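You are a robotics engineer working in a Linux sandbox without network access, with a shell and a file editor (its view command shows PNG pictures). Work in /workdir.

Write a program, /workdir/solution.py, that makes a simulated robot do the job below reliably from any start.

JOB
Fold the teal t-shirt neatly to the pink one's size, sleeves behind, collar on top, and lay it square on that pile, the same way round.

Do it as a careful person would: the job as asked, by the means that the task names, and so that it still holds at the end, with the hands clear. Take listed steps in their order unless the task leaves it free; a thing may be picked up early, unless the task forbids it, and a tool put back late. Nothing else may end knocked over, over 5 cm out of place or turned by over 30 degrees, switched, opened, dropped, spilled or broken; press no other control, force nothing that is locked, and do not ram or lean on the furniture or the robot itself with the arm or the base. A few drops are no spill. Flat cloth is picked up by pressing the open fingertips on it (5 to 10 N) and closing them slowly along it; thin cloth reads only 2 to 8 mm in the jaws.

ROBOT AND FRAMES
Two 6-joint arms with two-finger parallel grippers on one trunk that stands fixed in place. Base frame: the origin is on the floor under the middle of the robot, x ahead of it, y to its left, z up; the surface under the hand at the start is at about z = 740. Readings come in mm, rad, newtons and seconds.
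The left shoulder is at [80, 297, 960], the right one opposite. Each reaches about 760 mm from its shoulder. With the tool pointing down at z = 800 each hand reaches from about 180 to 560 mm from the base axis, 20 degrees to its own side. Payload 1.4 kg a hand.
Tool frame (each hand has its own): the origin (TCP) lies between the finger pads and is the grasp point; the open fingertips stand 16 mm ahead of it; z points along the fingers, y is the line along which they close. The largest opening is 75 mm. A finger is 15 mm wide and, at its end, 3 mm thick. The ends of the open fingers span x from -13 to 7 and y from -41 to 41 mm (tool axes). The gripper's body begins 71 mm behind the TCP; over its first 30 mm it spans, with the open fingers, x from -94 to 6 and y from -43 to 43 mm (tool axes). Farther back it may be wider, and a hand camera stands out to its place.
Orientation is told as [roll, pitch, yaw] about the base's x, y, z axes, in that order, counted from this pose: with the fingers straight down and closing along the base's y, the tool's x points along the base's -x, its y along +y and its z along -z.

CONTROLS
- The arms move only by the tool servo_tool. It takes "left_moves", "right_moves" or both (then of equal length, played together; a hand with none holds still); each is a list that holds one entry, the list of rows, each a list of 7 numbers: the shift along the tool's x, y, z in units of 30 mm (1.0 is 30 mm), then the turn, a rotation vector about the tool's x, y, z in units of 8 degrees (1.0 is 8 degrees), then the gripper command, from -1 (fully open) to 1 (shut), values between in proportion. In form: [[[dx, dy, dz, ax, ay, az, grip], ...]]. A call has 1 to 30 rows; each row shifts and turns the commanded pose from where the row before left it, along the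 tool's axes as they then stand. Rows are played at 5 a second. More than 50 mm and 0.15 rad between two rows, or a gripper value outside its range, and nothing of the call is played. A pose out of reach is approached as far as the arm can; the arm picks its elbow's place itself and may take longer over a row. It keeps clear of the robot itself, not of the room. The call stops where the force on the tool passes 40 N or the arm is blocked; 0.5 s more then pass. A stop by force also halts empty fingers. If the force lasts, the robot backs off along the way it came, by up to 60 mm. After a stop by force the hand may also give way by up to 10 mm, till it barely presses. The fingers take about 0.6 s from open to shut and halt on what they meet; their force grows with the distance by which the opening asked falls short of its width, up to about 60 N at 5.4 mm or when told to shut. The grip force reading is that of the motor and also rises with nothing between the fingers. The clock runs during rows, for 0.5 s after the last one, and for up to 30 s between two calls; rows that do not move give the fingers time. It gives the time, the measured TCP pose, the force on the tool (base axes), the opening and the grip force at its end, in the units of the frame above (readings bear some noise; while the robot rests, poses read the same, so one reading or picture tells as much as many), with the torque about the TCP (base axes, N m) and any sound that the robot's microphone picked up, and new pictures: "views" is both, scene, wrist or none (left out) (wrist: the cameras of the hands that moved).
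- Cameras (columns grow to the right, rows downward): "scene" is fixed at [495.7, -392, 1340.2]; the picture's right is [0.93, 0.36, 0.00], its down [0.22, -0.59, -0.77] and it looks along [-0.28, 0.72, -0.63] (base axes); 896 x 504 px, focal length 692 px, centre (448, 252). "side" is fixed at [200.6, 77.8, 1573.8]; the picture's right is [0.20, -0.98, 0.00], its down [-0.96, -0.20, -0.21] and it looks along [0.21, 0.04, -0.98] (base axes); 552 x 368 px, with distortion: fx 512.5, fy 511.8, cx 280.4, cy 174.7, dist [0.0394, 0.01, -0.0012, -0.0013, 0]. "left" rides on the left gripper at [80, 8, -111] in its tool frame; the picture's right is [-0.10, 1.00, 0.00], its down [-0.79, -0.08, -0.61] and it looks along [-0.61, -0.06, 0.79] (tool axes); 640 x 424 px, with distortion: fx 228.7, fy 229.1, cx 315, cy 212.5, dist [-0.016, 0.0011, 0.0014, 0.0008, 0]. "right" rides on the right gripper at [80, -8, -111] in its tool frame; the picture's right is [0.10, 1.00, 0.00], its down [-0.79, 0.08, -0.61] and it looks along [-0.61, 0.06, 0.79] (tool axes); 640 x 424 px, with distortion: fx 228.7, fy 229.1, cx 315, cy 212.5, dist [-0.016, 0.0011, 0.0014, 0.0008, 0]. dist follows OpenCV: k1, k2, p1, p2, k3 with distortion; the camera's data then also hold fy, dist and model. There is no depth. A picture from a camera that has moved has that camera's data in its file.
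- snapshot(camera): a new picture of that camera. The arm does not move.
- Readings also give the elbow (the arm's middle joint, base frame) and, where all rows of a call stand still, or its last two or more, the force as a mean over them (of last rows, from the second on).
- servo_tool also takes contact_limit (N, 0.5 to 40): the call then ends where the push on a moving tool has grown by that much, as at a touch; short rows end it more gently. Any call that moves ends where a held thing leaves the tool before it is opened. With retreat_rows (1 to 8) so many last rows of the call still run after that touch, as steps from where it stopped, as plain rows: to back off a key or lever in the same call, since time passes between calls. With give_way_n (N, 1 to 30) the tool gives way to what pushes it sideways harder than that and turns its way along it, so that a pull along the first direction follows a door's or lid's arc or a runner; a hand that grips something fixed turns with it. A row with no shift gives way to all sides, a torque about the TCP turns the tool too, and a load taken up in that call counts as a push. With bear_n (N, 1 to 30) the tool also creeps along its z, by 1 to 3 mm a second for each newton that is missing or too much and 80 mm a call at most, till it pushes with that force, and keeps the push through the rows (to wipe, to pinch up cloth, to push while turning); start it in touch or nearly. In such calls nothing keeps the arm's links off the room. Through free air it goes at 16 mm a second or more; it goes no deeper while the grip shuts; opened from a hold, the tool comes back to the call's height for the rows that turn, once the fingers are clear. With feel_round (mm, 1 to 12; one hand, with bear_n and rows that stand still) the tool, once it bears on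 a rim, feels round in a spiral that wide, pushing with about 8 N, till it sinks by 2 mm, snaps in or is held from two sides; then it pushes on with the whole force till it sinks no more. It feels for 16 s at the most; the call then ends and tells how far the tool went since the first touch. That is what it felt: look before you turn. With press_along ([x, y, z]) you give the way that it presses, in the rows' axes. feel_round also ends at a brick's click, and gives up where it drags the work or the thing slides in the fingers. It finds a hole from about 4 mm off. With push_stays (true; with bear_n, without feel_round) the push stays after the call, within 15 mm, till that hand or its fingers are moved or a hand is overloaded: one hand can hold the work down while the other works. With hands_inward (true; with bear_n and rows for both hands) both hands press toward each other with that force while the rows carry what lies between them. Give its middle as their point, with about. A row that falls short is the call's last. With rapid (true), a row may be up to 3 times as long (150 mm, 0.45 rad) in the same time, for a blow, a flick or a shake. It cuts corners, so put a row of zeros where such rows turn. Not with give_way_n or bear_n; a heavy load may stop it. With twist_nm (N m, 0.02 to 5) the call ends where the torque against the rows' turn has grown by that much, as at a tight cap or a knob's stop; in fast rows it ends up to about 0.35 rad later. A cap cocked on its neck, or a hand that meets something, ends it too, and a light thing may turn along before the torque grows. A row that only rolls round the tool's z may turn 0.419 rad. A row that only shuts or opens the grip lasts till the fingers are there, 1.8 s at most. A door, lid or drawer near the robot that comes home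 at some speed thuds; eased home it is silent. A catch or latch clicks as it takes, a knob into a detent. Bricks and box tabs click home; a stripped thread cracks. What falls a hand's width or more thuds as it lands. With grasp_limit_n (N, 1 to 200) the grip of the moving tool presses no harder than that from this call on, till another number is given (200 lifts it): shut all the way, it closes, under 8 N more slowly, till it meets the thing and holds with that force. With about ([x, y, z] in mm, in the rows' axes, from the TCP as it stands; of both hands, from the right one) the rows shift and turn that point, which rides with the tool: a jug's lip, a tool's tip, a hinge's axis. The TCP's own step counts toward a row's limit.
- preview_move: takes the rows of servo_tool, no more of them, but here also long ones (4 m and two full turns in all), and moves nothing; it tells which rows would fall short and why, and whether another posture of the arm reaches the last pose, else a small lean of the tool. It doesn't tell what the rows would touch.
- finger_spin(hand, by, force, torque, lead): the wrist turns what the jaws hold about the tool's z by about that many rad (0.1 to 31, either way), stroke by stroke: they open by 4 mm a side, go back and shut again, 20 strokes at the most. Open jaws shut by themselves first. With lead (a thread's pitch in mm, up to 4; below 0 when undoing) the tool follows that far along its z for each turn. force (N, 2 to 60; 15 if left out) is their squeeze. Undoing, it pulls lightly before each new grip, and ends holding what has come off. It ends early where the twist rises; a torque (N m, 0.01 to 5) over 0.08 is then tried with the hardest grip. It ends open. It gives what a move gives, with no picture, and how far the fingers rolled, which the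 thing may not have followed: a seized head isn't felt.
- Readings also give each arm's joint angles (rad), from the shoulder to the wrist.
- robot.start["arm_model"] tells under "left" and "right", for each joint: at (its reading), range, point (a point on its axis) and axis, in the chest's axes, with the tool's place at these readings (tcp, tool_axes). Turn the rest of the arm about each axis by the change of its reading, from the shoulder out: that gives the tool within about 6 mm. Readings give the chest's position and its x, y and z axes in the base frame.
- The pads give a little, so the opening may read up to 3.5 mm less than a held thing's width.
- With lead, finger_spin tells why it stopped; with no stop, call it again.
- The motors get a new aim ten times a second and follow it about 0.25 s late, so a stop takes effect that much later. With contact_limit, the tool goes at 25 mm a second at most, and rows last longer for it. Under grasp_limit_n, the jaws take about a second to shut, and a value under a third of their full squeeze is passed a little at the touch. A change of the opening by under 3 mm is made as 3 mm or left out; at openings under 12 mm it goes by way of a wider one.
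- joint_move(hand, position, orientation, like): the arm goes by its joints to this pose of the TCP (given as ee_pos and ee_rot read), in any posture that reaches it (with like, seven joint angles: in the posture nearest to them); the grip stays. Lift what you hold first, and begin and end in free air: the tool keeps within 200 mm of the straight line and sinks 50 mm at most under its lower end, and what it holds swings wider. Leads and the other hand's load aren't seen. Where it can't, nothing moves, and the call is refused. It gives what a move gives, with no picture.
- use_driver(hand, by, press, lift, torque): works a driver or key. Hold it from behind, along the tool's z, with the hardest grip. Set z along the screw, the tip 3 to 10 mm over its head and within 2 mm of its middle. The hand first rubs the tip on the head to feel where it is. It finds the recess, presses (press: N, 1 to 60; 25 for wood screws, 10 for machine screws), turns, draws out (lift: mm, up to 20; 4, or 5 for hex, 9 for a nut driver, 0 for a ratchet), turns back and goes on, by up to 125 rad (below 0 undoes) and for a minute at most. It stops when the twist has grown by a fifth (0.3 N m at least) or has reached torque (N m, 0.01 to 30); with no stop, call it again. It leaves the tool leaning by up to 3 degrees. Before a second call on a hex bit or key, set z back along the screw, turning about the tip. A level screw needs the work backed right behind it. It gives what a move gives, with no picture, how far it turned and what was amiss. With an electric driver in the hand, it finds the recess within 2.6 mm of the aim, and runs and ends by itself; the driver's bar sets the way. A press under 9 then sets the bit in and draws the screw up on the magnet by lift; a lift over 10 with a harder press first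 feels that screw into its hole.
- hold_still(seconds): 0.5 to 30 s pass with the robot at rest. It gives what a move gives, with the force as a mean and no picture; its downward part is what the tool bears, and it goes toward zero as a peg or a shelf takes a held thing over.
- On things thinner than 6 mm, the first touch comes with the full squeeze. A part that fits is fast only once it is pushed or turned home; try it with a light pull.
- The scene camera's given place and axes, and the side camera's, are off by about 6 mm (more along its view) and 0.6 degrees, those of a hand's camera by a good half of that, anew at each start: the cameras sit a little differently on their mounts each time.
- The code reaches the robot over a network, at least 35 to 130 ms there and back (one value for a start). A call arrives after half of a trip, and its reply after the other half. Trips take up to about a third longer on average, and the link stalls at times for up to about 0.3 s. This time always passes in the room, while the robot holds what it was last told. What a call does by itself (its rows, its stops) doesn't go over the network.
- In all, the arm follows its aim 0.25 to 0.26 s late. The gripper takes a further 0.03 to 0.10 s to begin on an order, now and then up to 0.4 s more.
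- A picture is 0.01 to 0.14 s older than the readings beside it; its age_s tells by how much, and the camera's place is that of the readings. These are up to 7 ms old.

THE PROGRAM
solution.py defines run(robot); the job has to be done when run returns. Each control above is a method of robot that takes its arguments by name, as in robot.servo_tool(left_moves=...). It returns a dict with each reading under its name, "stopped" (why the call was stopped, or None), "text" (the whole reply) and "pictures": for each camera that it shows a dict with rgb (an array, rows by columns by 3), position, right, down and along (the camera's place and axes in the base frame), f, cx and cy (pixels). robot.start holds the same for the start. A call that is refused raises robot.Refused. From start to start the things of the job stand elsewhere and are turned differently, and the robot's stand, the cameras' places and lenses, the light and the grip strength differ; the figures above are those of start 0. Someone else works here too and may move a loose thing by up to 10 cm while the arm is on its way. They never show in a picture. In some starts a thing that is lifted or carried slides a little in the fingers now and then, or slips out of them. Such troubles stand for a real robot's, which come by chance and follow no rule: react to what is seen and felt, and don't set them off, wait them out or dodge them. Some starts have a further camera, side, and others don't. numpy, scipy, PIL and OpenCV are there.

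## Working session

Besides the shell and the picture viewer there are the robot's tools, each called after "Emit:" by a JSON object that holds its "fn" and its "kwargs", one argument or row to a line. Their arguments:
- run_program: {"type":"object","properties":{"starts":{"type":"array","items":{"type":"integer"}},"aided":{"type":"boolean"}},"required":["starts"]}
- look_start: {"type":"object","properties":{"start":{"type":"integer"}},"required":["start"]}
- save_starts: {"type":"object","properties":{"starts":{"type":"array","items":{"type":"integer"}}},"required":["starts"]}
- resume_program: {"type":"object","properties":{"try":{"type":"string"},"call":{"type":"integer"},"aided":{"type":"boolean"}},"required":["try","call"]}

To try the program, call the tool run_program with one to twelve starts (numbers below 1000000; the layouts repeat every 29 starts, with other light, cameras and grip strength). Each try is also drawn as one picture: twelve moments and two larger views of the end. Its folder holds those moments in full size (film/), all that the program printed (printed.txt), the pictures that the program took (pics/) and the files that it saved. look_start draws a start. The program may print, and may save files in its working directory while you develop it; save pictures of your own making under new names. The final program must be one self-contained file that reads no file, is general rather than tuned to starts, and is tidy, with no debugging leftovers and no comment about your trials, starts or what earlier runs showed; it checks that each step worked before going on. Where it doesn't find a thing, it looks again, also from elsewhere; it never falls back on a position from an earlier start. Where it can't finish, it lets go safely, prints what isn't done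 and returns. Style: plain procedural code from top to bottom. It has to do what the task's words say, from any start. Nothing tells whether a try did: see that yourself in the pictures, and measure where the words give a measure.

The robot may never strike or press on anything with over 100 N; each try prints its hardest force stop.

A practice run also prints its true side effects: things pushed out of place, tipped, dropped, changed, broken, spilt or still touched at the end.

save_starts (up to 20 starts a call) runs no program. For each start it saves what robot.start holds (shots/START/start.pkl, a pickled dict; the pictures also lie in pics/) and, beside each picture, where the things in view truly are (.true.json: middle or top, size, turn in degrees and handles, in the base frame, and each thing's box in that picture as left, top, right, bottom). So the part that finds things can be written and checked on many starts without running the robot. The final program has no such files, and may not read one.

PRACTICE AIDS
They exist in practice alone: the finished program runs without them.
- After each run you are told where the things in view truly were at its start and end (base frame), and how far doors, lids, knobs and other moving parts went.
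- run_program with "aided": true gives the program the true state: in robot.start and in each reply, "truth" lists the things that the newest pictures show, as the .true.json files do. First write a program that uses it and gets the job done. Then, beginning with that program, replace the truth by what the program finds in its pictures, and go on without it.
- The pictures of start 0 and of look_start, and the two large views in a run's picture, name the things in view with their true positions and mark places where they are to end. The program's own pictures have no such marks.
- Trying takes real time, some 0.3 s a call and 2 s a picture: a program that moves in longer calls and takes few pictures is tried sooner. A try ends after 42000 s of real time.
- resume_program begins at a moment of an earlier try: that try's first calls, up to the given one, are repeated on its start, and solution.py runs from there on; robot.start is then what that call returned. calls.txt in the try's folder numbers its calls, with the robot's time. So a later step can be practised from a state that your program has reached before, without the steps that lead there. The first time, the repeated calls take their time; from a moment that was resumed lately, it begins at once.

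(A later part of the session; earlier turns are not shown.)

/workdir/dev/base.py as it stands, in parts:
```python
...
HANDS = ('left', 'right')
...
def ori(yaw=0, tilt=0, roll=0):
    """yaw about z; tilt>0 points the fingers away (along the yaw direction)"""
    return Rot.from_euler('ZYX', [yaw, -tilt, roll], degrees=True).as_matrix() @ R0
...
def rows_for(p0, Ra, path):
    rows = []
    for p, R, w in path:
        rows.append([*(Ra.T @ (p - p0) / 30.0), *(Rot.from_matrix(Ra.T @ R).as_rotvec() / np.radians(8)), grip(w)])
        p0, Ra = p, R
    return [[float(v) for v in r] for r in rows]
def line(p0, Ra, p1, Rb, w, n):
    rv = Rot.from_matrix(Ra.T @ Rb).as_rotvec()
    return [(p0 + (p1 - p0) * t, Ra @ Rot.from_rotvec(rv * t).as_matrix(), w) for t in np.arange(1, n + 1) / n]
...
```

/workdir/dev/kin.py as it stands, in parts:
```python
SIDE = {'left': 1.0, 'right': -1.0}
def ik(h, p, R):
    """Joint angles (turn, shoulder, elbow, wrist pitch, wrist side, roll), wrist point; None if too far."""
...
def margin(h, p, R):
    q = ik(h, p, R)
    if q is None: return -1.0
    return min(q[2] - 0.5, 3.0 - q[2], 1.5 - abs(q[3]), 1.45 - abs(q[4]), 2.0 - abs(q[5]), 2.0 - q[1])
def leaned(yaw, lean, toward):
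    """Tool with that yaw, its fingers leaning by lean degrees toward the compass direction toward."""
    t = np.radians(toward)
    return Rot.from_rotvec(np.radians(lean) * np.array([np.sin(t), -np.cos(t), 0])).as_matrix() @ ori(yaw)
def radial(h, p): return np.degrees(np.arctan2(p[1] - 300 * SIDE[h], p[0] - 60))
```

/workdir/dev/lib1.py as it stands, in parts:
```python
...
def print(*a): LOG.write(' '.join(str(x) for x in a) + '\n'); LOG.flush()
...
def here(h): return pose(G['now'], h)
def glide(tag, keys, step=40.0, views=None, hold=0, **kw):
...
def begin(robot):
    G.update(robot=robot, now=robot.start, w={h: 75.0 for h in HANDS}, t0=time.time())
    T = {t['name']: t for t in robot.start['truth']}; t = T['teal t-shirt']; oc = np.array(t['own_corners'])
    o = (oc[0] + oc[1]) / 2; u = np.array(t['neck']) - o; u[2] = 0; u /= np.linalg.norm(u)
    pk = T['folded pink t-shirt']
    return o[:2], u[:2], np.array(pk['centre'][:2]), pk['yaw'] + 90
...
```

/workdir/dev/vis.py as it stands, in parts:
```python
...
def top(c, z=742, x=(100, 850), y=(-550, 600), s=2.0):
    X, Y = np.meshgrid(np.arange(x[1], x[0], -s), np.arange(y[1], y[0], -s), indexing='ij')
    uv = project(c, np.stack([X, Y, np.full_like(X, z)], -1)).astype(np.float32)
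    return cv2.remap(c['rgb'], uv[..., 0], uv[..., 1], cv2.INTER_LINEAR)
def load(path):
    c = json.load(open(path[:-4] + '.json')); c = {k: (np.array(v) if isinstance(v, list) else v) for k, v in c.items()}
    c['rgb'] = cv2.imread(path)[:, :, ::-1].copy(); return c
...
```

View /tmp/m1.png

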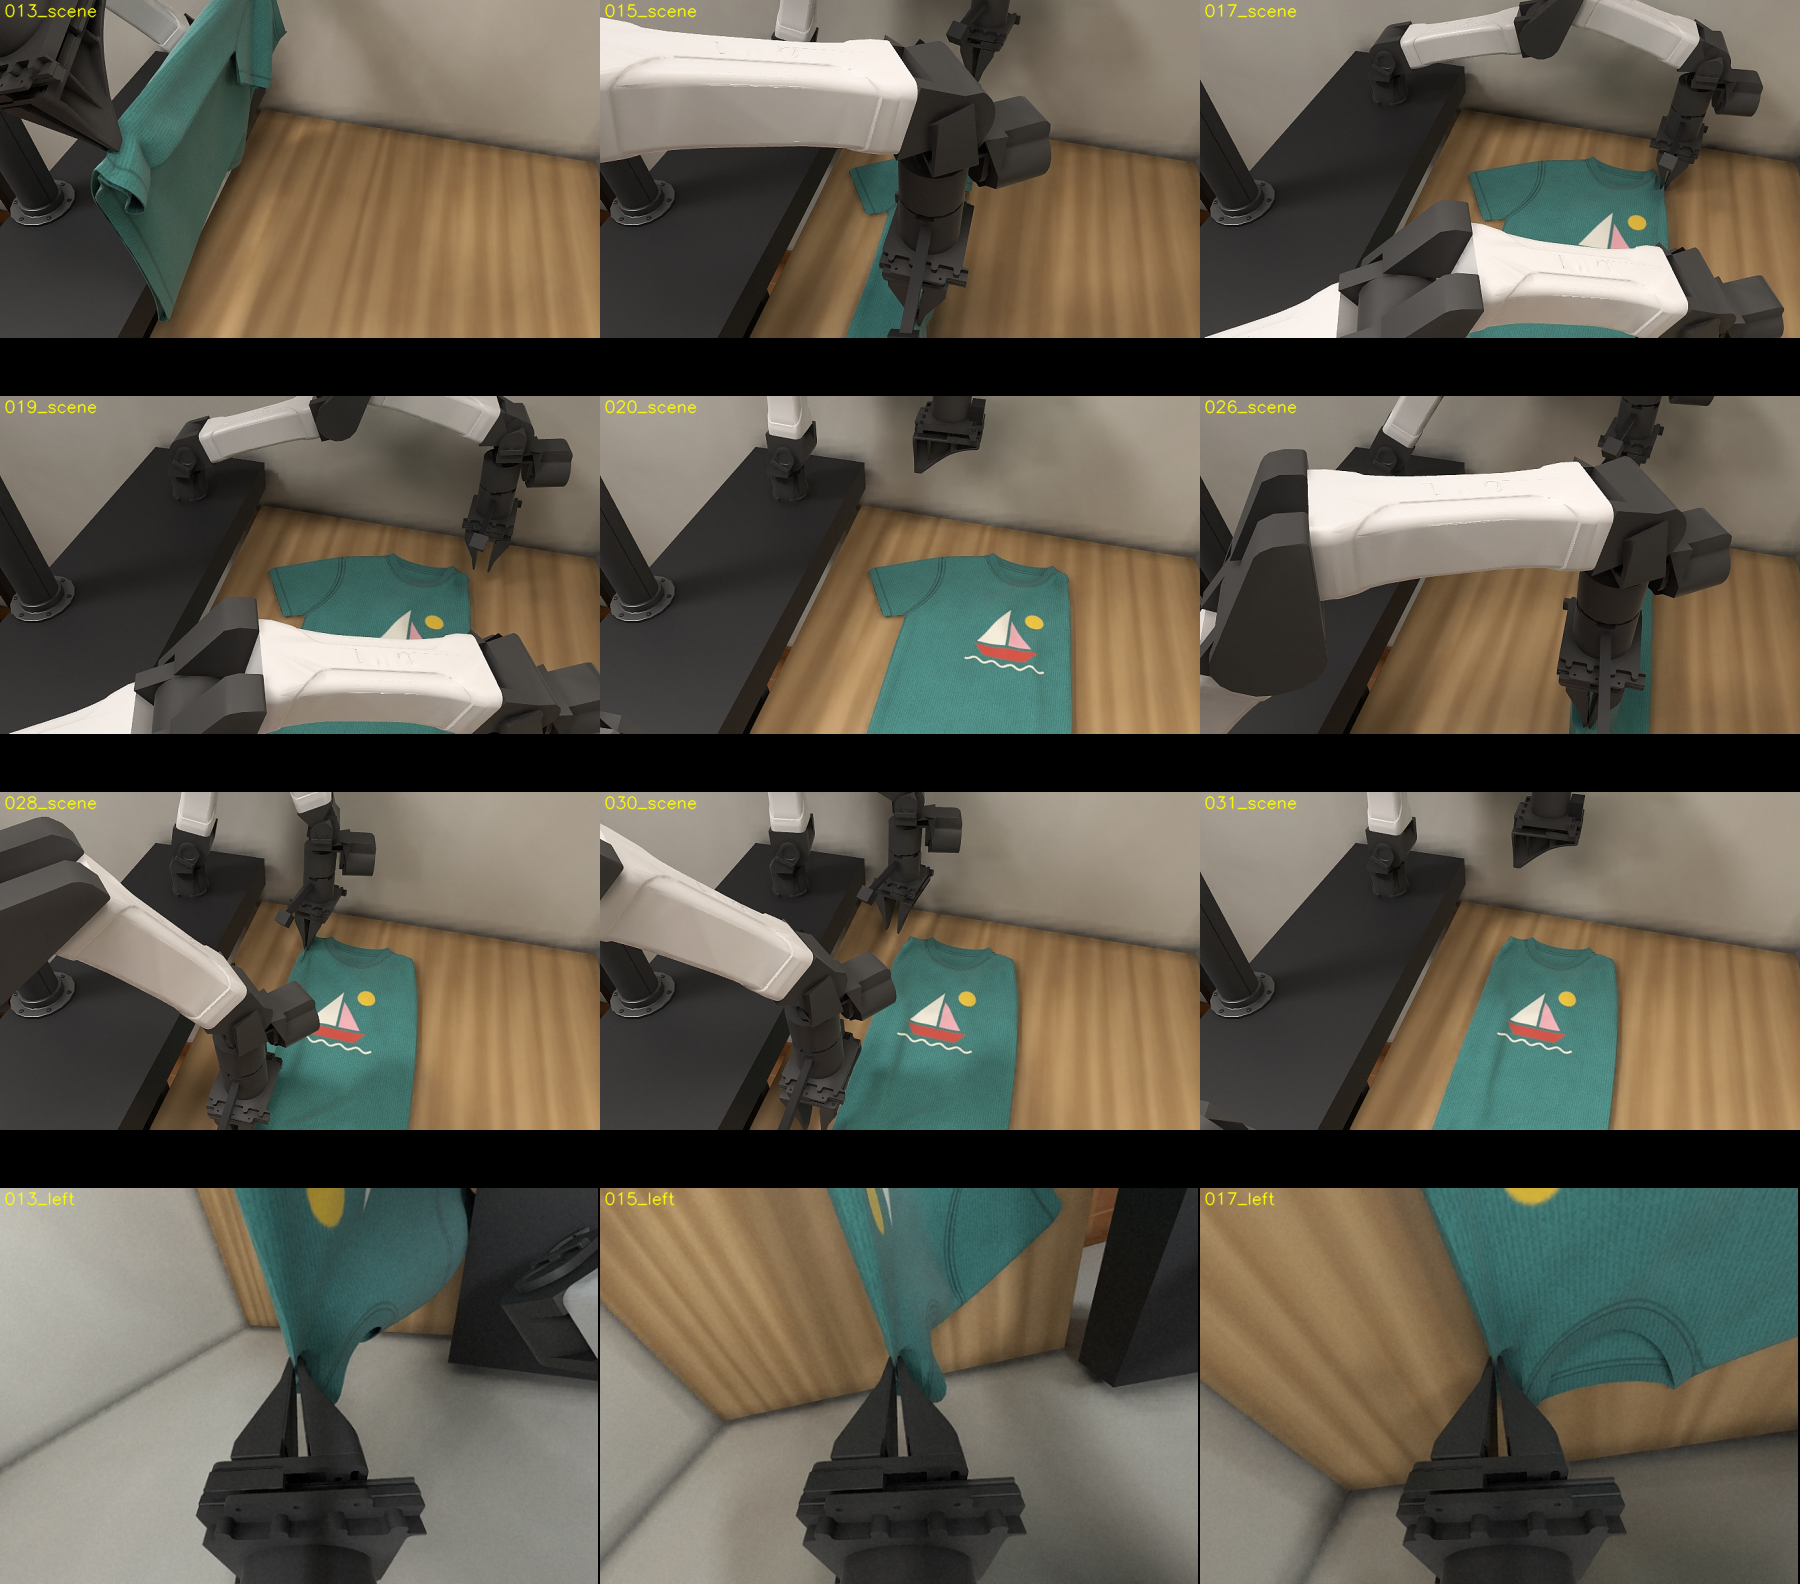

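```bash
cd /workdir; cat > dev/e4.py <<'E'
def run(robot):
    s = int(os.getcwd().split('start')[-1]); rng = np.random.default_rng(s); out = []
    begin(robot); L, Rr = HANDS
    glide('pre', [{L: (np.array([330., 280, 950]), ori(0)), Rr: (np.array([330., -280, 950]), ori(0))}], step=48)
    def sample(h, p, lo=0):
        for _ in range(50):
            yaw = radial(h, p) + rng.uniform(-110, 110)
            R = leaned(yaw, rng.uniform(0, 35), yaw); t = np.radians(radial(h, p))
            if p[2] > 800: R = Rot.from_rotvec(np.radians(rng.uniform(0, 50)) * np.array([np.sin(t), -np.cos(t), 0])).as_matrix() @ R
            if margin(h, p, R) > 0.08: return p, R
    while len(out) < 520:
        if len(out) % 4 == 3:
            h = HANDS[rng.integers(2)]; k = {h: sample(h, np.array([rng.uniform(150, 330), SIDE[h] * rng.uniform(-150, 420), rng.uniform(750, 850)]))}
        else:
            c = np.array([rng.uniform(280, 520), rng.uniform(-330, 200), rng.choice([760, rng.uniform(760, 1060)])]); a = np.radians(rng.uniform(-20, 110))
            d = rng.uniform(70, 115) * np.array([-np.sin(a), np.cos(a), 0]); k = {L: sample(L, c + d), Rr: sample(Rr, c - d)}
        if any(v is None for v in k.values()): continue
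        kw = {h + '_moves': [rows_for(*here(h), line(*here(h), *k[h], 20.0, 4))] for h in k}
        try: r = robot.preview_move(**kw); txt = r['text']
        except Exception as e: txt = 'EXC ' + str(e); r = {}
        out.append(({h: here(h) for h in HANDS}, k, txt))
        if len(out) < 6: print(list(r), txt)
    pickle.dump(out, open('probe.pkl', 'wb'))
E
cat dev/base.py dev/kin.py dev/lib1.py dev/e4.py > solution.py
```

```text
(no output)
```

Emit:
{"fn": "run_program", "kwargs": {
  "starts": [0,19,21,26],
  "aided": true
}}

```text
start 0: the program ran to its end; ended at 52 s after 521 calls; force stops 0; side effects: none; picture: runs/007_start0/film.png
truly, at the start (base frame, mm): teal t-shirt middle [489.0, 122.0, 742.0], its own corners (two of the hem, then the upper outer ends) [[226.0, 299.0, 742.0], [233.0, -66.0, 743.0], [621.0, -150.0, 743.0], [610.0, 399.0, 743.0]], the middle of its top edge [713.0, 127.0, 742.0], 100% lying open; folded pink t-shirt middle [334.0, -323.0, 771.0], turned -90.0 degrees; folded grey t-shirt middle [331.0, -320.0, 750.0], turned -93.0 degrees
truly, at the end (base frame, mm): teal t-shirt middle [489.0, 122.0, 742.0], its own corners (two of the hem, then the upper outer ends) [[226.0, 299.0, 742.0], [233.0, -66.0, 743.0], [621.0, -150.0, 743.0], [610.0, 399.0, 743.0]], the middle of its top edge [713.0, 127.0, 742.0], 100% lying open; folded pink t-shirt middle [334.0, -323.0, 771.0], turned -90.0 degrees; folded grey t-shirt middle [331.0, -320.0, 750.0], turned -93.0 degrees; white card box inner wall middle [313.0, -488.0, 741.0], turned to 0.0 degrees (shut 90.0, open 0.0); white card box wall top middle [313.0, -510.0, 741.0], turned to 0.0 degrees (shut 90.0, open 0.0); white card box front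 wall middle [313.0, -533.0, 741.0], turned to -0.0 degrees (shut 90.0, open 0.0); white card box left front ear middle [413.0, -532.0, 741.0], turned to 0.0 degrees (shut 90.0, open 0.0); brown heat tape middle [483.0, -520.0, 748.0], turned -90.0 degrees; white card box middle [313.0, -623.0, 741.0], turned 180.0 degrees; white card box left side middle [413.0, -623.0, 741.0], turned to 0.0 degrees (shut 90.0, open 0.0); blue tin middle [483.0, -610.0, 748.0], turned -90.0 degrees
truly, parts that move: white card box inner wall turns from 90 (shut) to 0 (open) degrees: 0 at the start, 0 to 0 on the way, 0 at the end; white card box wall top turns from 90 (shut) to 0 (open) degrees: 0 at the start, 0 to 0 on the way, 0 at the end; white card box front wall turns from 90 (shut) to 0 (open) degrees: -0 at the start, -0 to -0 on the way, -0 at the end; white card box left front ear turns from 90 (shut) to 0 (open) degrees: 0 at the start, 0 to 0 on the way, 0 at the end; white card box left side turns from 90 (shut) to 0 (open) degrees: 0 at the start, 0 to 0 on the way, 0 at the end

start 19: the program ran to its end; ended at 52 s after 521 calls; force stops 0; side effects: none; picture: runs/007_start19/film.png
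truly, at the start (base frame, mm): teal t-shirt middle [447.0, 95.0, 742.0], its own corners (two of the hem, then the upper outer ends) [[187.0, 277.0, 742.0], [187.0, -87.0, 743.0], [574.0, -180.0, 743.0], [574.0, 369.0, 743.0]], the middle of its top edge [671.0, 95.0, 742.0], 100% lying open; folded pink t-shirt middle [335.0, -276.0, 771.0], turned -100.0 degrees; folded grey t-shirt middle [333.0, -279.0, 750.0], turned -102.0 degrees
truly, at the end (base frame, mm): teal t-shirt middle [447.0, 95.0, 742.0], its own corners (two of the hem, then the upper outer ends) [[187.0, 277.0, 742.0], [187.0, -87.0, 743.0], [574.0, -180.0, 743.0], [574.0, 369.0, 743.0]], the middle of its top edge [671.0, 95.0, 742.0], 100% lying open; folded pink t-shirt middle [335.0, -276.0, 771.0], turned -100.0 degrees; folded grey t-shirt middle [333.0, -279.0, 750.0], turned -102.0 degrees; white card box inner wall middle [313.0, -488.0, 741.0], turned to 0.0 degrees (shut 90.0, open 0.0); white card box wall top middle [313.0, -510.0, 741.0], turned to 0.0 degrees (shut 90.0, open 0.0); white card box front wall middle [313.0, -533.0, 741.0], turned to -0.0 degrees (shut 90.0, open 0.0); white card box left front ear middle [413.0, -532.0, 741.0], turned to 0.0 degrees (shut 90.0, open 0.0); brown heat tape middle [483.0, -520.0, 748.0], turned -90.0 degrees; white card box middle [313.0, -623.0, 741.0], turned 180.0 degrees; white card box left side middle [413.0, -623.0, 741.0], turned to 0.0 degrees (shut 90.0, open 0.0); blue tin middle [483.0, -610.0, 748.0], turned -90.0 degrees
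truly, parts that move: white card box inner wall turns from 90 (shut) to 0 (open) degrees: 0 at the start, 0 to 0 on the way, 0 at the end; white card box wall top turns from 90 (shut) to 0 (open) degrees: 0 at the start, 0 to 0 on the way, 0 at the end; white card box front wall turns from 90 (shut) to 0 (open) degrees: -0 at the start, -0 to -0 on the way, -0 at the end; white card box left front ear turns from 90 (shut) to 0 (open) degrees: 0 at the start, 0 to 0 on the way, 0 at the end; white card box left side turns from 90 (shut) to 0 (open) degrees: 0 at the start, 0 to 0 on the way, 0 at the end

start 21: the program ran to its end; ended at 27 s after 521 calls; force stops 0; side effects: none; picture: runs/007_start21/film.png
truly, at the start (base frame, mm): teal t-shirt middle [447.0, 95.0, 742.0], its own corners (two of the hem, then the upper outer ends) [[187.0, 277.0, 742.0], [187.0, -87.0, 743.0], [574.0, -180.0, 743.0], [574.0, 369.0, 743.0]], the middle of its top edge [671.0, 95.0, 742.0], 100% lying open; folded pink t-shirt middle [396.0, -340.0, 771.0], turned -78.0 degrees; folded grey t-shirt middle [396.0, -330.0, 750.0], turned -80.0 degrees
truly, at the end (base frame, mm): teal t-shirt middle [447.0, 95.0, 742.0], its own corners (two of the hem, then the upper outer ends) [[187.0, 277.0, 742.0], [187.0, -87.0, 743.0], [574.0, -180.0, 743.0], [574.0, 369.0, 743.0]], the middle of its top edge [671.0, 95.0, 742.0], 100% lying open; folded pink t-shirt middle [396.0, -340.0, 771.0], turned -78.0 degrees; folded grey t-shirt middle [396.0, -330.0, 750.0], turned -80.0 degrees; white card box inner wall middle [313.0, -488.0, 741.0], turned to 0.0 degrees (shut 90.0, open 0.0); white card box wall top middle [313.0, -510.0, 741.0],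 turned to 0.0 degrees (shut 90.0, open 0.0); white card box front wall middle [313.0, -533.0, 741.0], turned to -0.0 degrees (shut 90.0, open 0.0); white card box left front ear middle [413.0, -532.0, 741.0], turned to 0.0 degrees (shut 90.0, open 0.0); white card box right front ear middle [212.0, -532.0, 741.0], turned to 0.0 degrees (shut 90.0, open 0.0); brown heat tape middle [483.0, -520.0, 748.0], turned -90.0 degrees; white card box middle [313.0, -623.0, 741.0], turned 180.0 degrees; white card box left side middle [413.0, -623.0, 741.0], turned to 0.0 degrees (shut 90.0, open 0.0); blue tin middle [483.0, -610.0, 748.0], turned -90.0 degrees; white card box right side middle [212.0, -623.0, 741.0], turned to 0.0 degrees (shut 90.0, open 0.0)
truly, parts that move: white card box inner wall turns from 90 (shut) to 0 (open) degrees: 0 at the start, 0 to 0 on the way, 0 at the end; white card box wall top turns from 90 (shut) to 0 (open) degrees: 0 at the start, 0 to 0 on the way, 0 at the end; white card box front wall turns from 90 (shut) to 0 (open) degrees: -0 at the start, -0 to -0 on the way, -0 at the end; white card box left front ear turns from 90 (shut) to 0 (open) degrees: 0 at the start, 0 to 0 on the way, 0 at the end; white card box right front ear turns from 90 (shut) to 0 (open) degrees: 0 at the start, 0 to 0 on the way, 0 at the end; white card box left side turns from 90 (shut) to 0 (open) degrees: 0 at the start, 0 to 0 on the way, 0 at the end; white card box right side turns from 90 (shut) to 0 (open) degrees: 0 at the start, 0 to 0 on the way, 0 at the end

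start 26: the program ran to its end; ended at 38 s after 521 calls; force stops 0; side effects: none; picture: runs/007_start26/film.png
truly, at the start (base frame, mm): teal t-shirt middle [447.0, 95.0, 742.0], its own corners (two of the hem, then the upper outer ends) [[187.0, 277.0, 742.0], [187.0, -87.0, 743.0], [574.0, -180.0, 743.0], [574.0, 369.0, 743.0]], the middle of its top edge [671.0, 95.0, 742.0], 100% lying open; folded pink t-shirt middle [360.0, -336.0, 771.0], turned -76.0 degrees; folded grey t-shirt middle [359.0, -327.0, 750.0], turned -79.0 degrees
truly, at the end (base frame, mm): teal t-shirt middle [447.0, 95.0, 742.0], its own corners (two of the hem, then the upper outer ends) [[187.0, 277.0, 742.0], [187.0, -87.0, 743.0], [574.0, -180.0, 743.0], [574.0, 369.0, 743.0]], the middle of its top edge [671.0, 95.0, 742.0], 100% lying open; folded pink t-shirt middle [360.0, -336.0, 771.0], turned -76.0 degrees; folded grey t-shirt middle [359.0, -327.0, 750.0], turned -79.0 degrees; white card box inner wall middle [313.0, -488.0, 741.0], turned to 0.0 degrees (shut 90.0, open 0.0); white card box wall top middle [313.0, -510.0, 741.0], turned to 0.0 degrees (shut 90.0, open 0.0); white card box front wall middle [313.0, -533.0, 741.0], turned to -0.0 degrees (shut 90.0, open 0.0); white card box left front ear middle [413.0, -532.0, 741.0], turned to 0.0 degrees (shut 90.0, open 0.0); white card box right front ear middle [212.0, -532.0, 741.0], turned to 0.0 degrees (shut 90.0, open 0.0); brown heat tape middle [483.0, -520.0, 748.0], turned -90.0 degrees; white card box middle [313.0, -623.0, 741.0], turned 180.0 degrees; white card box left side middle [413.0, -623.0, 741.0], turned to 0.0 degrees (shut 90.0, open 0.0); blue tin middle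 [483.0, -610.0, 748.0], turned -90.0 degrees; white card box right side middle [212.0, -623.0, 741.0], turned to 0.0 degrees (shut 90.0, open 0.0)
truly, parts that move: white card box inner wall turns from 90 (shut) to 0 (open) degrees: 0 at the start, 0 to 0 on the way, 0 at the end; white card box wall top turns from 90 (shut) to 0 (open) degrees: 0 at the start, 0 to 0 on the way, 0 at the end; white card box front wall turns from 90 (shut) to 0 (open) degrees: -0 at the start, -0 to -0 on the way, -0 at the end; white card box left front ear turns from 90 (shut) to 0 (open) degrees: 0 at the start, 0 to 0 on the way, 0 at the end; white card box right front ear turns from 90 (shut) to 0 (open) degrees: 0 at the start, 0 to 0 on the way, 0 at the end; white card box left side turns from 90 (shut) to 0 (open) degrees: 0 at the start, 0 to 0 on the way, 0 at the end; white card box right side turns from 90 (shut) to 0 (open) degrees: 0 at the start, 0 to 0 on the way, 0 at the end
```

```bash
cd /workdir/runs; cat 007_start0/log.txt | cut -c1-700; python3 - <<'E'
import pickle,re,collections
C=collections.Counter()
for s in (0,19,21,26):
    for h,k,t in pickle.load(open(f'007_start{s}/probe.pkl','rb')):
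        C[(len(k),tuple(sorted(set(re.findall(r'the arm [a-z\' ]+|joint \d at its end',t)))))]+=1
for k,v in C.most_common(): print(v,k)
E
```

```text
pre        t=2.0 l [329.7 279.5 950. ] [-0.1  0.2  0.1] F [ 1.6 -0.2  0. ] w 74.9 gf 0.0 
pre        t=2.0 r [ 328.9 -283.2  950.6] [-0.4  0.1 -0.2] F [-3.9 -0.5 -1.6] w 74.9 gf 0.1 
      err {'left': [-0.3, -0.5, 0.0], 'right': [-1.1, -3.2, 0.6]}
['stopped', 'text', 'every row is in reach', 'truth', 'pictures'] every row is in reach
['stopped', 'text', 'every row is in reach', 'truth', 'pictures'] every row is in reach
['stopped', 'text', 'every row is in reach', 'truth', 'pictures'] every row is in reach
['stopped', 'text', 'every row is in reach', 'truth', 'pictures'] every row is in reach
['stopped', 'text', 'every row is in reach', 'truth', 'pictures'] every row is in reach
1268 (2, ())
260 (1, ())
251 (1, ("the arm would meet the robot's body",))
164 (2, ("the arm would meet the robot's body",))
116 (2, ('the arm reaches the last pose', 'the arm would meet the other arm'))
7 (2, ('the arm reaches the last pose', 'the arm would meet the other arm', "the arm would meet the robot's body"))
4 (1, ('the arm would meet the other arm',))
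4 (1, ('the arm reaches the last pose', "the arm would meet the robot's body"))
3 (2, ('the arm would meet the other arm', "the arm would meet the robot's body"))
1 (2, ('joint 6 at its end', 'the arm reaches the last pose'))
1 (2, ('the arm would meet the other arm',))
1 (1, ('joint 6 at its end',))
```

```bash
cd /workdir; cat > dev/coll.py <<'E'
import pickle, re, numpy as np
exec(open('/workdir/dev/base.py').read()); exec(open('/workdir/dev/kin.py').read())
D=[]
for s in (0,19,21,26): D+=pickle.load(open(f'/workdir/runs/007_start{s}/probe.pkl','rb'))
def skeleton(h,p,R):
    q=ik(h,p,R)
    if q is None: return None
    e=np.array([np.cos(q[0]),np.sin(q[0]),0]); up=np.array([0,0,1.]); d=lambda a: e*np.sin(a)+up*np.cos(a)
    S=np.array([60,300*SIDE[h],960.])+20*e; E=S+264*d(q[1]); W=E+252.3*d(q[1]+q[2]-0.24); pitch=q[1]+q[2]+q[3]
    V=W+74*d(pitch); b=d(pitch-np.pi/2)
    return dict(S=S,E=E,E2=E+60*d(q[1]+q[2]-np.pi/2),W=W,V=V,b=b,p=p,R=R)
if __name__=='__main__':
    n=0
    for h0,k,t in D:
        if 'other arm' in t and len(k)==2 and n<6: n+=1; print(t[:600]); print({h:(v[0].round(),) for h,v in k.items()})
    n=0
    for h0,k,t in D:
        if 'body' in t and len(k)==1 and n<3: n+=1; print(t[:600]); print({h:(v[0].round(),) for h,v in k.items()})
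E
python3 dev/coll.py
```

```text
left hand would fall short: row 4 (row 4: the arm would meet the other arm; short by 10.0 mm and 0.07 rad; another posture of the arm reaches the last pose)
right hand would fall short: row 4 (row 4: the arm would meet the other arm; short by 25.0 mm and 0.07 rad; another posture of the arm reaches the last pose)
{'left': (array([382., 244., 760.]),), 'right': (array([337.,  96., 760.]),)}
left hand would fall short: row 4 (row 4: the arm would meet the other arm; short by 80.0 mm and 0.401 rad; another posture of the arm reaches the last pose)
right hand would fall short: row 4 (row 4: the arm would meet the other arm; short by 59.0 mm and 0.087 rad; another posture of the arm reaches the last pose)
{'left': (array([ 385., -110.,  760.]),), 'right': (array([555., -57., 760.]),)}
left hand would fall short: row 4 (row 4: the arm would meet the other arm; short by 105.0 mm and 0.087 rad; no clear posture reaches the last pose from here)
right hand would fall short: row 4 (row 4: the arm would meet the other arm; short by 44.0 mm and 0.122 rad; another posture of the arm reaches the last pose)
{'left': (array([ 266., -199.,  760.]),), 'right': (array([ 418., -199.,  760.]),)}
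right hand would fall short: row 4 (row 4: the arm would meet the other arm; short by 9.0 mm and 0.052 rad; another posture of the arm reaches the last pose)
{'left': (array([ 377., -195.,  806.]),), 'right': (array([ 588., -123.,  806.]),)}
right hand would fall short: row 4 (row 4: the arm would meet the other arm; short by 23.0 mm and 0.035 rad; another posture of the arm reaches the last pose)
{'left': (array([238., 199., 760.]),), 'right': (array([363.,  57., 760.]),)}
left hand would fall short: row 4 (row 4: the arm would meet the other arm; short by 10.0 mm and 0.0 rad; another posture of the arm reaches the last pose)
right hand would fall short: row 4 (row 4: the arm would meet the other arm; short by 26.0 mm and 0.052 rad; another posture of the arm reaches the last pose)
{'left': (array([336., 163., 760.]),), 'right': (array([512., 122., 760.]),)}
right hand would fall short: row 3, 4 (row 3: the arm would meet the robot's body; short by 20.0 mm and 0.122 rad; no clear posture reaches the last pose from here)
{'right': (array([173., 108., 757.]),)}
left hand would fall short: row 4 (row 4: the arm would meet the robot's body; short by 77.0 mm and 0.227 rad; no clear posture reaches the last pose from here; it does with the tool turned by [-0.052, 0.401, -0.332] rad about the base axes)
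{'left': (array([303., -71., 820.]),)}
right hand would fall short: row 4 (row 4: the arm would meet the robot's body; short by 80.0 mm and 0.681 rad; no clear posture reaches the last pose from here)
{'right': (array([175., -28., 822.]),)}
```

```bash
cd /workdir; cat > dev/collfit.py <<'E'
exec(open('/workdir/dev/coll.py').read().split("if __name__")[0])
from scipy.optimize import minimize
def frames(h,p,R):
    k=skeleton(h,p,R); lin=lambda a,b,n:[a+(b-a)*t for t in np.linspace(0,1,n)]
    T=lambda x,y,z:p+R@np.array([x,y*SIDE[h],z])
    g=[lin(k['S'],k['E'],6),lin(k['E2'],k['W'],7),lin(k['W'],k['V'],3),[k['V']+k['b']*40],[k['V']+k['b']*65],lin(T(-44,0,-166),T(-44,0,-110),3),
       [T(-75,20,-85),T(-75,-20,-85)],[T(-10,25,-85),T(-10,-25,-85)],[T(80,8,-111)],[T(20,8,-115),T(50,8,-113)],[T(0,0,0),T(-10,0,-30)],[T(-40,0,-60)]]
    return np.array([x for a in g for x in a]),np.array([i for i,a in enumerate(g) for x in a])
if __name__=='__main__':
    X=[];Y=[]
    for h0,k,t in D:
        if len(k)==2 and ('body' not in t or 'other arm' in t):
            a,G=frames('left',*k['left']); b,_=frames('right',*k['right']); d=np.linalg.norm(a[:,None]-b[None],axis=2)
            n=G.max()+1; X.append([[d[np.ix_(G==i,G==j)].min() for j in range(n)] for i in range(n)]); Y.append('other arm' in t)
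    X=np.array(X);Y=np.array(Y); r0=np.array([45,40,40,35,30,40,28,28,22,12,12,20.])
    def gap(r): return (X-r[None,:,None]-r[None,None,:]).reshape(len(X),-1).min(1)
    def loss(r): g=gap(r)/4; return np.minimum(np.logaddexp(0,np.where(Y,g,-g)),6).sum()+((r-r0)**2).sum()/300
    r=minimize(loss,r0,method='Powell').x; g=gap(r); print(r.round(1).tolist()); print('hit gaps',np.sort(g[Y])[-25:].round()); print('free gaps',np.sort(g[~Y])[:25].round())
    # platform
    P=[];Y=[]
    for h0,k,t in D:
        if 'other arm' in t: continue
        for h in k:
            bad=any(l.startswith(h) and 'body' in l for l in t.split('\n')); a,G=frames(h,*k[h]); P.append(a);Y.append(bad)
    P=np.array(P);Y=np.array(Y)
    def gp(v):
        rr=r[G].copy(); rr[G==8]=v[4]; rr[G==10]=v[5]
        d=np.stack([P[...,0]-v[0],P[...,2]-v[1]],-1); box=np.linalg.norm(np.maximum(d,0),axis=-1)+np.minimum(d.max(-1),0)-rr
        pole=np.hypot(P[...,0]-v[2],P[...,1])-v[3]-rr
        cam=P[:,G==8][:,0]; own=(np.linalg.norm(P[:,G<=1]-cam[:,None],axis=2)-rr[G<=1]-v[6]).min(1)
        return np.minimum(np.minimum(box[:,G>1].min(1),pole.min(1)),own)
    def l2(v): g=gp(v)/4; return np.minimum(np.logaddexp(0,np.where(Y,g,-g)),6).sum()
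    best=min((minimize(l2,v0,method='Powell') for v0 in ([125,850,0,30,22,12,20],[140,900,-50,30,22,12,20],[110,870,40,30,22,12,20])),key=lambda x:x.fun); v=best.x; g=gp(v)
    print(v.round(1).tolist(),best.fun); print('hit',np.sort(g[Y])[-25:].round()); print('free',np.sort(g[~Y])[:25].round())
E
python3 dev/collfit.py
```

```text
[48.9, 52.1, 34.6, 35.0, 34.1, 29.6, 5.0, 20.5, 4.2, 15.8, 6.0, 14.8]
hit gaps [ 1.  2.  2.  2.  3.  3.  3.  3.  3.  4.  4.  8.  8.  8.  8.  9. 10. 10. 12. 13. 13. 15. 16. 34. 45.]
free gaps [-51. -44. -40. -39. -17. -15. -15. -14. -13. -10.  -8.  -7.  -7.  -4.  -4.  -4.  -3.  -3.  -2.  -1.  -1.  -1.  -1.  -0.   0.]
[190.2, 864.4, -156.2, 30.0, -3.2, 23.6, 35.5] 176.50139174617988
hit [ 2.  3.  3.  3.  3.  4.  4.  5.  5.  5.  6.  6.  7.  8.  8.  8.  8. 10. 12. 13. 14. 19. 20. 21. 25.]
free [-21. -20. -20. -14. -13. -13. -12. -10.  -9.  -9.  -8.  -8.  -7.  -7.  -7.  -6.  -6.  -5.  -4.  -4.  -4.  -4.  -3.  -2.  -2.]
```

```bash
cd /workdir; cat > dev/collfit2.py <<'E'
exec(open('/workdir/dev/collfit.py').read().split("if __name__=='__main__':\n    X")[0])
P=[];Y=[];K=[]
for h0,k,t in D:
    if 'other arm' in t: continue
    for h in k:
        bad=any(l.startswith(h) and 'body' in l for l in t.split('\n')); a,G=frames(h,*k[h]); P.append(a);Y.append(bad);K.append((h,k[h],t))
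P=np.array(P);Y=np.array(Y)
r0=np.array([45,40,40,35,30,40,28,28,22,12,12,20.])
def gp(v):
    rr=v[5:][G]
    d=np.stack([P[...,0]-v[0],P[...,2]-v[1],v[4]-P[...,2]],-1); box=np.linalg.norm(np.maximum(d,0),axis=-1)+np.minimum(d.max(-1),0)-rr
    pole=np.hypot(P[...,0]-v[2],P[...,1])-v[3]-rr
    return np.minimum(box[:,G>1].min(1),pole.min(1))
def l2(v): g=gp(v)/3; return np.minimum(np.logaddexp(0,np.where(Y,g,-g)),8).sum()+((v[5:]-r0)**2).sum()/100
best=min((minimize(l2,np.r_[v0,r0],method='Powell') for v0 in ([165,850,0,30,700],[150,880,-50,30,790],[160,870,40,30,760])),key=lambda x:x.fun); v=best.x; g=gp(v)
print(v.round(1).tolist(),best.fun); print('hit',np.sort(g[Y])[-25:].round()); print('free',np.sort(g[~Y])[:25].round())
for i in np.where(Y)[0][np.argsort(g[Y])[-5:]]: print(K[i][0],K[i][1][0].round(),P[i][G==8].round(),ik(K[i][0],*K[i][1]).round(2),K[i][2][:160])
E
python3 dev/collfit2.py
```

```text
[181.4, 863.4, -141.4, 30.0, 700.0, 45.0, 40.0, 40.0, 35.0, 30.0, 40.0, 30.7, 22.4, 4.0, 6.9, 33.4, 22.4] 143.16034384966025
hit [-0.  0.  1.  1.  1.  1.  1.  2.  2.  2.  2.  2.  2.  3.  4.  4.  4.  4.  4.  6.  6.  7. 11. 15. 19.]
free [-22. -22. -21. -15. -15. -10.  -9.  -8.  -8.  -7.  -6.  -5.  -4.  -4.  -3.  -3.  -3.  -2.  -2.  -2.  -2.  -0.  -0.   0.   1.]
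left [ 227. -259.  840.] [[ 315. -175.  903.]] [-1.3  0.8  1.4  0.3 -0.3  1.4] left hand would fall short: row 4 (row 4: the arm would meet the robot's body; short by 10.0 mm and 0.052 rad; no clear posture reaches the last pose from here;
right [ 223. -384.  823.] [[ 118. -338.  898.]] [-0.5 -0.3  2.8  0.3  0.   0. ] right hand would fall short: row 4 (row 4: the arm would meet the robot's body; short by 49.0 mm and 0.157 rad; another posture of the arm reaches the last pose
left [ 249. -179.  841.] [[336. -79. 874.]] [-1.1  0.6  2.1 -0.4 -0.5  1.4] left hand would fall short: row 4 (row 4: the arm would meet the robot's body; short by 8.0 mm and 0.052 rad; no clear posture reaches the last pose from here; 
right [ 229. -262.  807.] [[ 120. -283.  886.]] [ 0.2 -0.3  2.8  0.3 -0.   0.1] right hand would fall short: row 4 (row 4: the arm would meet the robot's body; short by 5.0 mm and 0.017 rad; no clear posture reaches the last pose from here;
left [227. 262. 890.] [[106. 311. 933.]] [-0.2 -0.9  2.8  0.6 -0.1  0.1] left hand would fall short: row 3, 4 (row 3: the arm would meet the robot's body; short by 9.0 mm and 0.052 rad; no clear posture reaches the last pose from her
```

```bash
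cd /workdir; cat > dev/clear.py <<'E'
# rough clearance model fitted to preview_move replies (dev only)
def _frames(h,p,R):
    q=ik(h,p,R)
    if q is None: return None,None
    e=np.array([np.cos(q[0]),np.sin(q[0]),0]); up=np.array([0,0,1.]); d=lambda a: e*np.sin(a)+up*np.cos(a)
    S=np.array([60,300*SIDE[h],960.])+20*e; E=S+264*d(q[1]); W=E+252.3*d(q[1]+q[2]-0.24); pitch=q[1]+q[2]+q[3]
    V=W+74*d(pitch); b=d(pitch-np.pi/2); E2=E+60*d(q[1]+q[2]-np.pi/2)
    lin=lambda a,b,n:[a+(b-a)*t for t in np.linspace(0,1,n)]
    T=lambda x,y,z:p+R@np.array([x,y*SIDE[h],z])
    g=[lin(S,E,6),lin(E2,W,7),lin(W,V,3),[V+b*40],[V+b*65],lin(T(-44,0,-166),T(-44,0,-110),3),
       [T(-75,20,-85),T(-75,-20,-85)],[T(-10,25,-85),T(-10,-25,-85)],[T(80,8,-111)],[T(20,8,-115),T(50,8,-113)],[T(0,0,0),T(-10,0,-30)],[T(-40,0,-60)]]
    return np.array([x for a in g for x in a]),np.array([i for i,a in enumerate(g) for x in a])
_RA=np.array([48.9,52.1,36,35,34.1,32,18,20.5,10,15.8,8,14.8]); _RP=np.array([45,40,40,35,30,40,30.7,22.4,6,6.9,30,22.4])
def arm_gap(l,r):
    a,G=_frames('left',*l); b,_=_frames('right',*r)
    if a is None or b is None: return -99
    return (np.linalg.norm(a[:,None]-b[None],axis=2)-_RA[G][:,None]-_RA[G][None]).min()
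def body_gap(h,p,R):
    P,G=_frames(h,p,R)
    if P is None: return -99
    d=np.stack([P[:,0]-181.4,P[:,2]-865],-1); box=np.linalg.norm(np.maximum(d,0),axis=-1)+np.minimum(d.max(-1),0)-_RP[G]
    mount=np.where(P[:,2]<1000,np.hypot(P[:,0]-60,np.abs(P[:,1])-300)-70-_RP[G],99)
    return min(box[G>1].min(),mount[G>1].min())
def wall_y(h,p,R):
    P,G=_frames(h,p,R)
    return 999 if P is None else (P[:,1]+np.maximum(_RA,22)[G])[G>0].max()
E
cat > /tmp/a.py <<'E'
for f in ('base','kin','clear'): exec(open(f'/workdir/dev/{f}.py').read())
def P(xy,yaw,t): R=ori(yaw,t); return np.array([*xy,742.])-16*R[:,2],R
for phi,c in ((90,(380,130)),(80,(380,130)),(70,(390,120)),(60,(410,110)),(70,(380,100))):
    v=np.array([-np.sin(np.radians(phi)),np.cos(np.radians(phi))]); l=np.array(c)+85*v; r=np.array(c)-85*v
    mis=lambda y:abs((y-(phi-90)+90)%180-90)
    Ls=[(y,t) for y in range(-140,80,10) for t in range(-10,36,5) if margin('left',*P(l,y,t))>0.08 and body_gap('left',*P(l,y,t))>8]
    Rs=[(y,t) for y in range(-60,170,10) for t in range(-10,36,5) if margin('right',*P(r,y,t))>0.06]
    out=[]
    for a in Ls:
        for b in Rs:
            cost=mis(a[0])**2+mis(b[0])**2+0.5*(a[1]**2+b[1]**2); out.append((cost,a,b))
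    out.sort(); n=0
    print(phi,c,l.round(),r.round(),'right options',sorted(set((y,min(t for yy,t in Rs if yy==y)) for y,_ in Rs)))
    for cost,a,b in out:
        g=arm_gap(P(l,*a),P(r,*b))
        if g>22:
            print('   ',a,b,'mis',mis(a[0]),mis(b[0]),'gap %.0f'%g); n+=1
            if n>3: break
E
python3 /tmp/a.py
```

```text
90 (380, 130) [295. 130.] [465. 130.] right options [(0, 35), (10, 30), (20, 30), (30, 25), (40, 25), (50, 25), (60, 25), (70, 25), (80, 30), (90, 30), (100, 35)]
    (-40, 30) (20, 30) mis 40 20 gap 22
    (-40, 25) (30, 25) mis 40 30 gap 22
    (-40, 30) (30, 25) mis 40 30 gap 38
    (-40, 30) (30, 30) mis 40 30 gap 28
80 (380, 130) [296. 145.] [464. 115.] right options [(-10, 35), (0, 30), (10, 25), (20, 25), (30, 25), (40, 25), (50, 25), (60, 25), (70, 25), (80, 25), (90, 30), (100, 30)]
    (-40, 30) (0, 30) mis 30 10 gap 25
    (-40, 25) (10, 25) mis 30 20 gap 26
    (-40, 30) (10, 25) mis 30 20 gap 42
    (-40, 35) (0, 30) mis 30 10 gap 39
70 (390, 120) [310. 149.] [470.  91.] right options [(-20, 35), (-10, 25), (0, 25), (10, 20), (20, 20), (30, 20), (40, 20), (50, 20), (60, 20), (70, 20), (80, 25), (90, 25), (100, 30), (110, 35)]
    (-30, 30) (-10, 25) mis 10 10 gap 29
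    (-30, 30) (-10, 30) mis 10 10 gap 31
    (-40, 25) (-10, 25) mis 20 10 gap 24
    (-30, 25) (0, 25) mis 10 20 gap 31
60 (410, 110) [336. 152.] [484.  68.] right options [(-20, 30), (-10, 25), (0, 20), (10, 20), (20, 20), (30, 20), (40, 20), (50, 20), (60, 20), (70, 20), (80, 20), (90, 25), (100, 25), (110, 35)]
    (-30, 30) (-20, 30) mis 0 10 gap 30
    (-30, 25) (-10, 25) mis 0 20 gap 30
    (-40, 30) (-20, 30) mis 10 10 gap 32
    (-20, 30) (-20, 30) mis 10 10 gap 28
70 (380, 100) [300. 129.] [460.  71.] right options [(-30, 25), (-20, 20), (-10, 20), (0, 15), (10, 15), (20, 15), (30, 15), (40, 15), (50, 15), (60, 15), (70, 15), (80, 15), (90, 20), (100, 20), (110, 25), (150, -10), (160, -10)]
    (-40, 30) (-20, 20) mis 20 0 gap 22
    (-40, 35) (160, -10) mis 20 0 gap 26
    (-40, 25) (-10, 25) mis 20 10 gap 24
    (-20, 15) (10, 15) mis 0 30 gap 27
```

```bash
cd /workdir; cat > dev/topv.py <<'E'
import sys; sys.path.insert(0,'/workdir/dev')
from vis import *
def grid(path,z=746,x=(140,700),y=(-500,450),s=1.25):
    c=load(path); im=np.ascontiguousarray(top(c,z,x,y,s)[:,:,::-1])
    for X in range(200,x[1],100):
        r=int((x[1]-X)/s); im[r,::3]=255; cv2.putText(im,str(X),(2,r-2),0,0.4,(0,255,255),1)
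    for Y in range(-400,y[1],100):
        k=int((y[1]-Y)/s)
        if 0<=k<im.shape[1]: im[::3,k]=255; cv2.putText(im,str(Y),(k+2,im.shape[0]-4),0,0.4,(0,255,255),1)
    cv2.putText(im,path.split('runs/')[-1].replace('/pics',''),(40,14),0,0.5,(0,255,255),1); return im
if __name__=='__main__':
    ims=[grid(p) for p in sys.argv[3:]]; n=int(sys.argv[2]); ims+=[ims[0]*0]*(-len(ims)%n)
    cv2.imwrite(sys.argv[1],np.vstack([np.hstack(ims[i:i+n]) for i in range(0,len(ims),n)]))
E
python3 dev/topv.py /tmp/m1.png 2 runs/006_start5/pics/021_side.png runs/006_start5/pics/016_side.png runs/006_start26/pics/021_side.png runs/006_start26/pics/032_side.png
```

```text
(no output)
```

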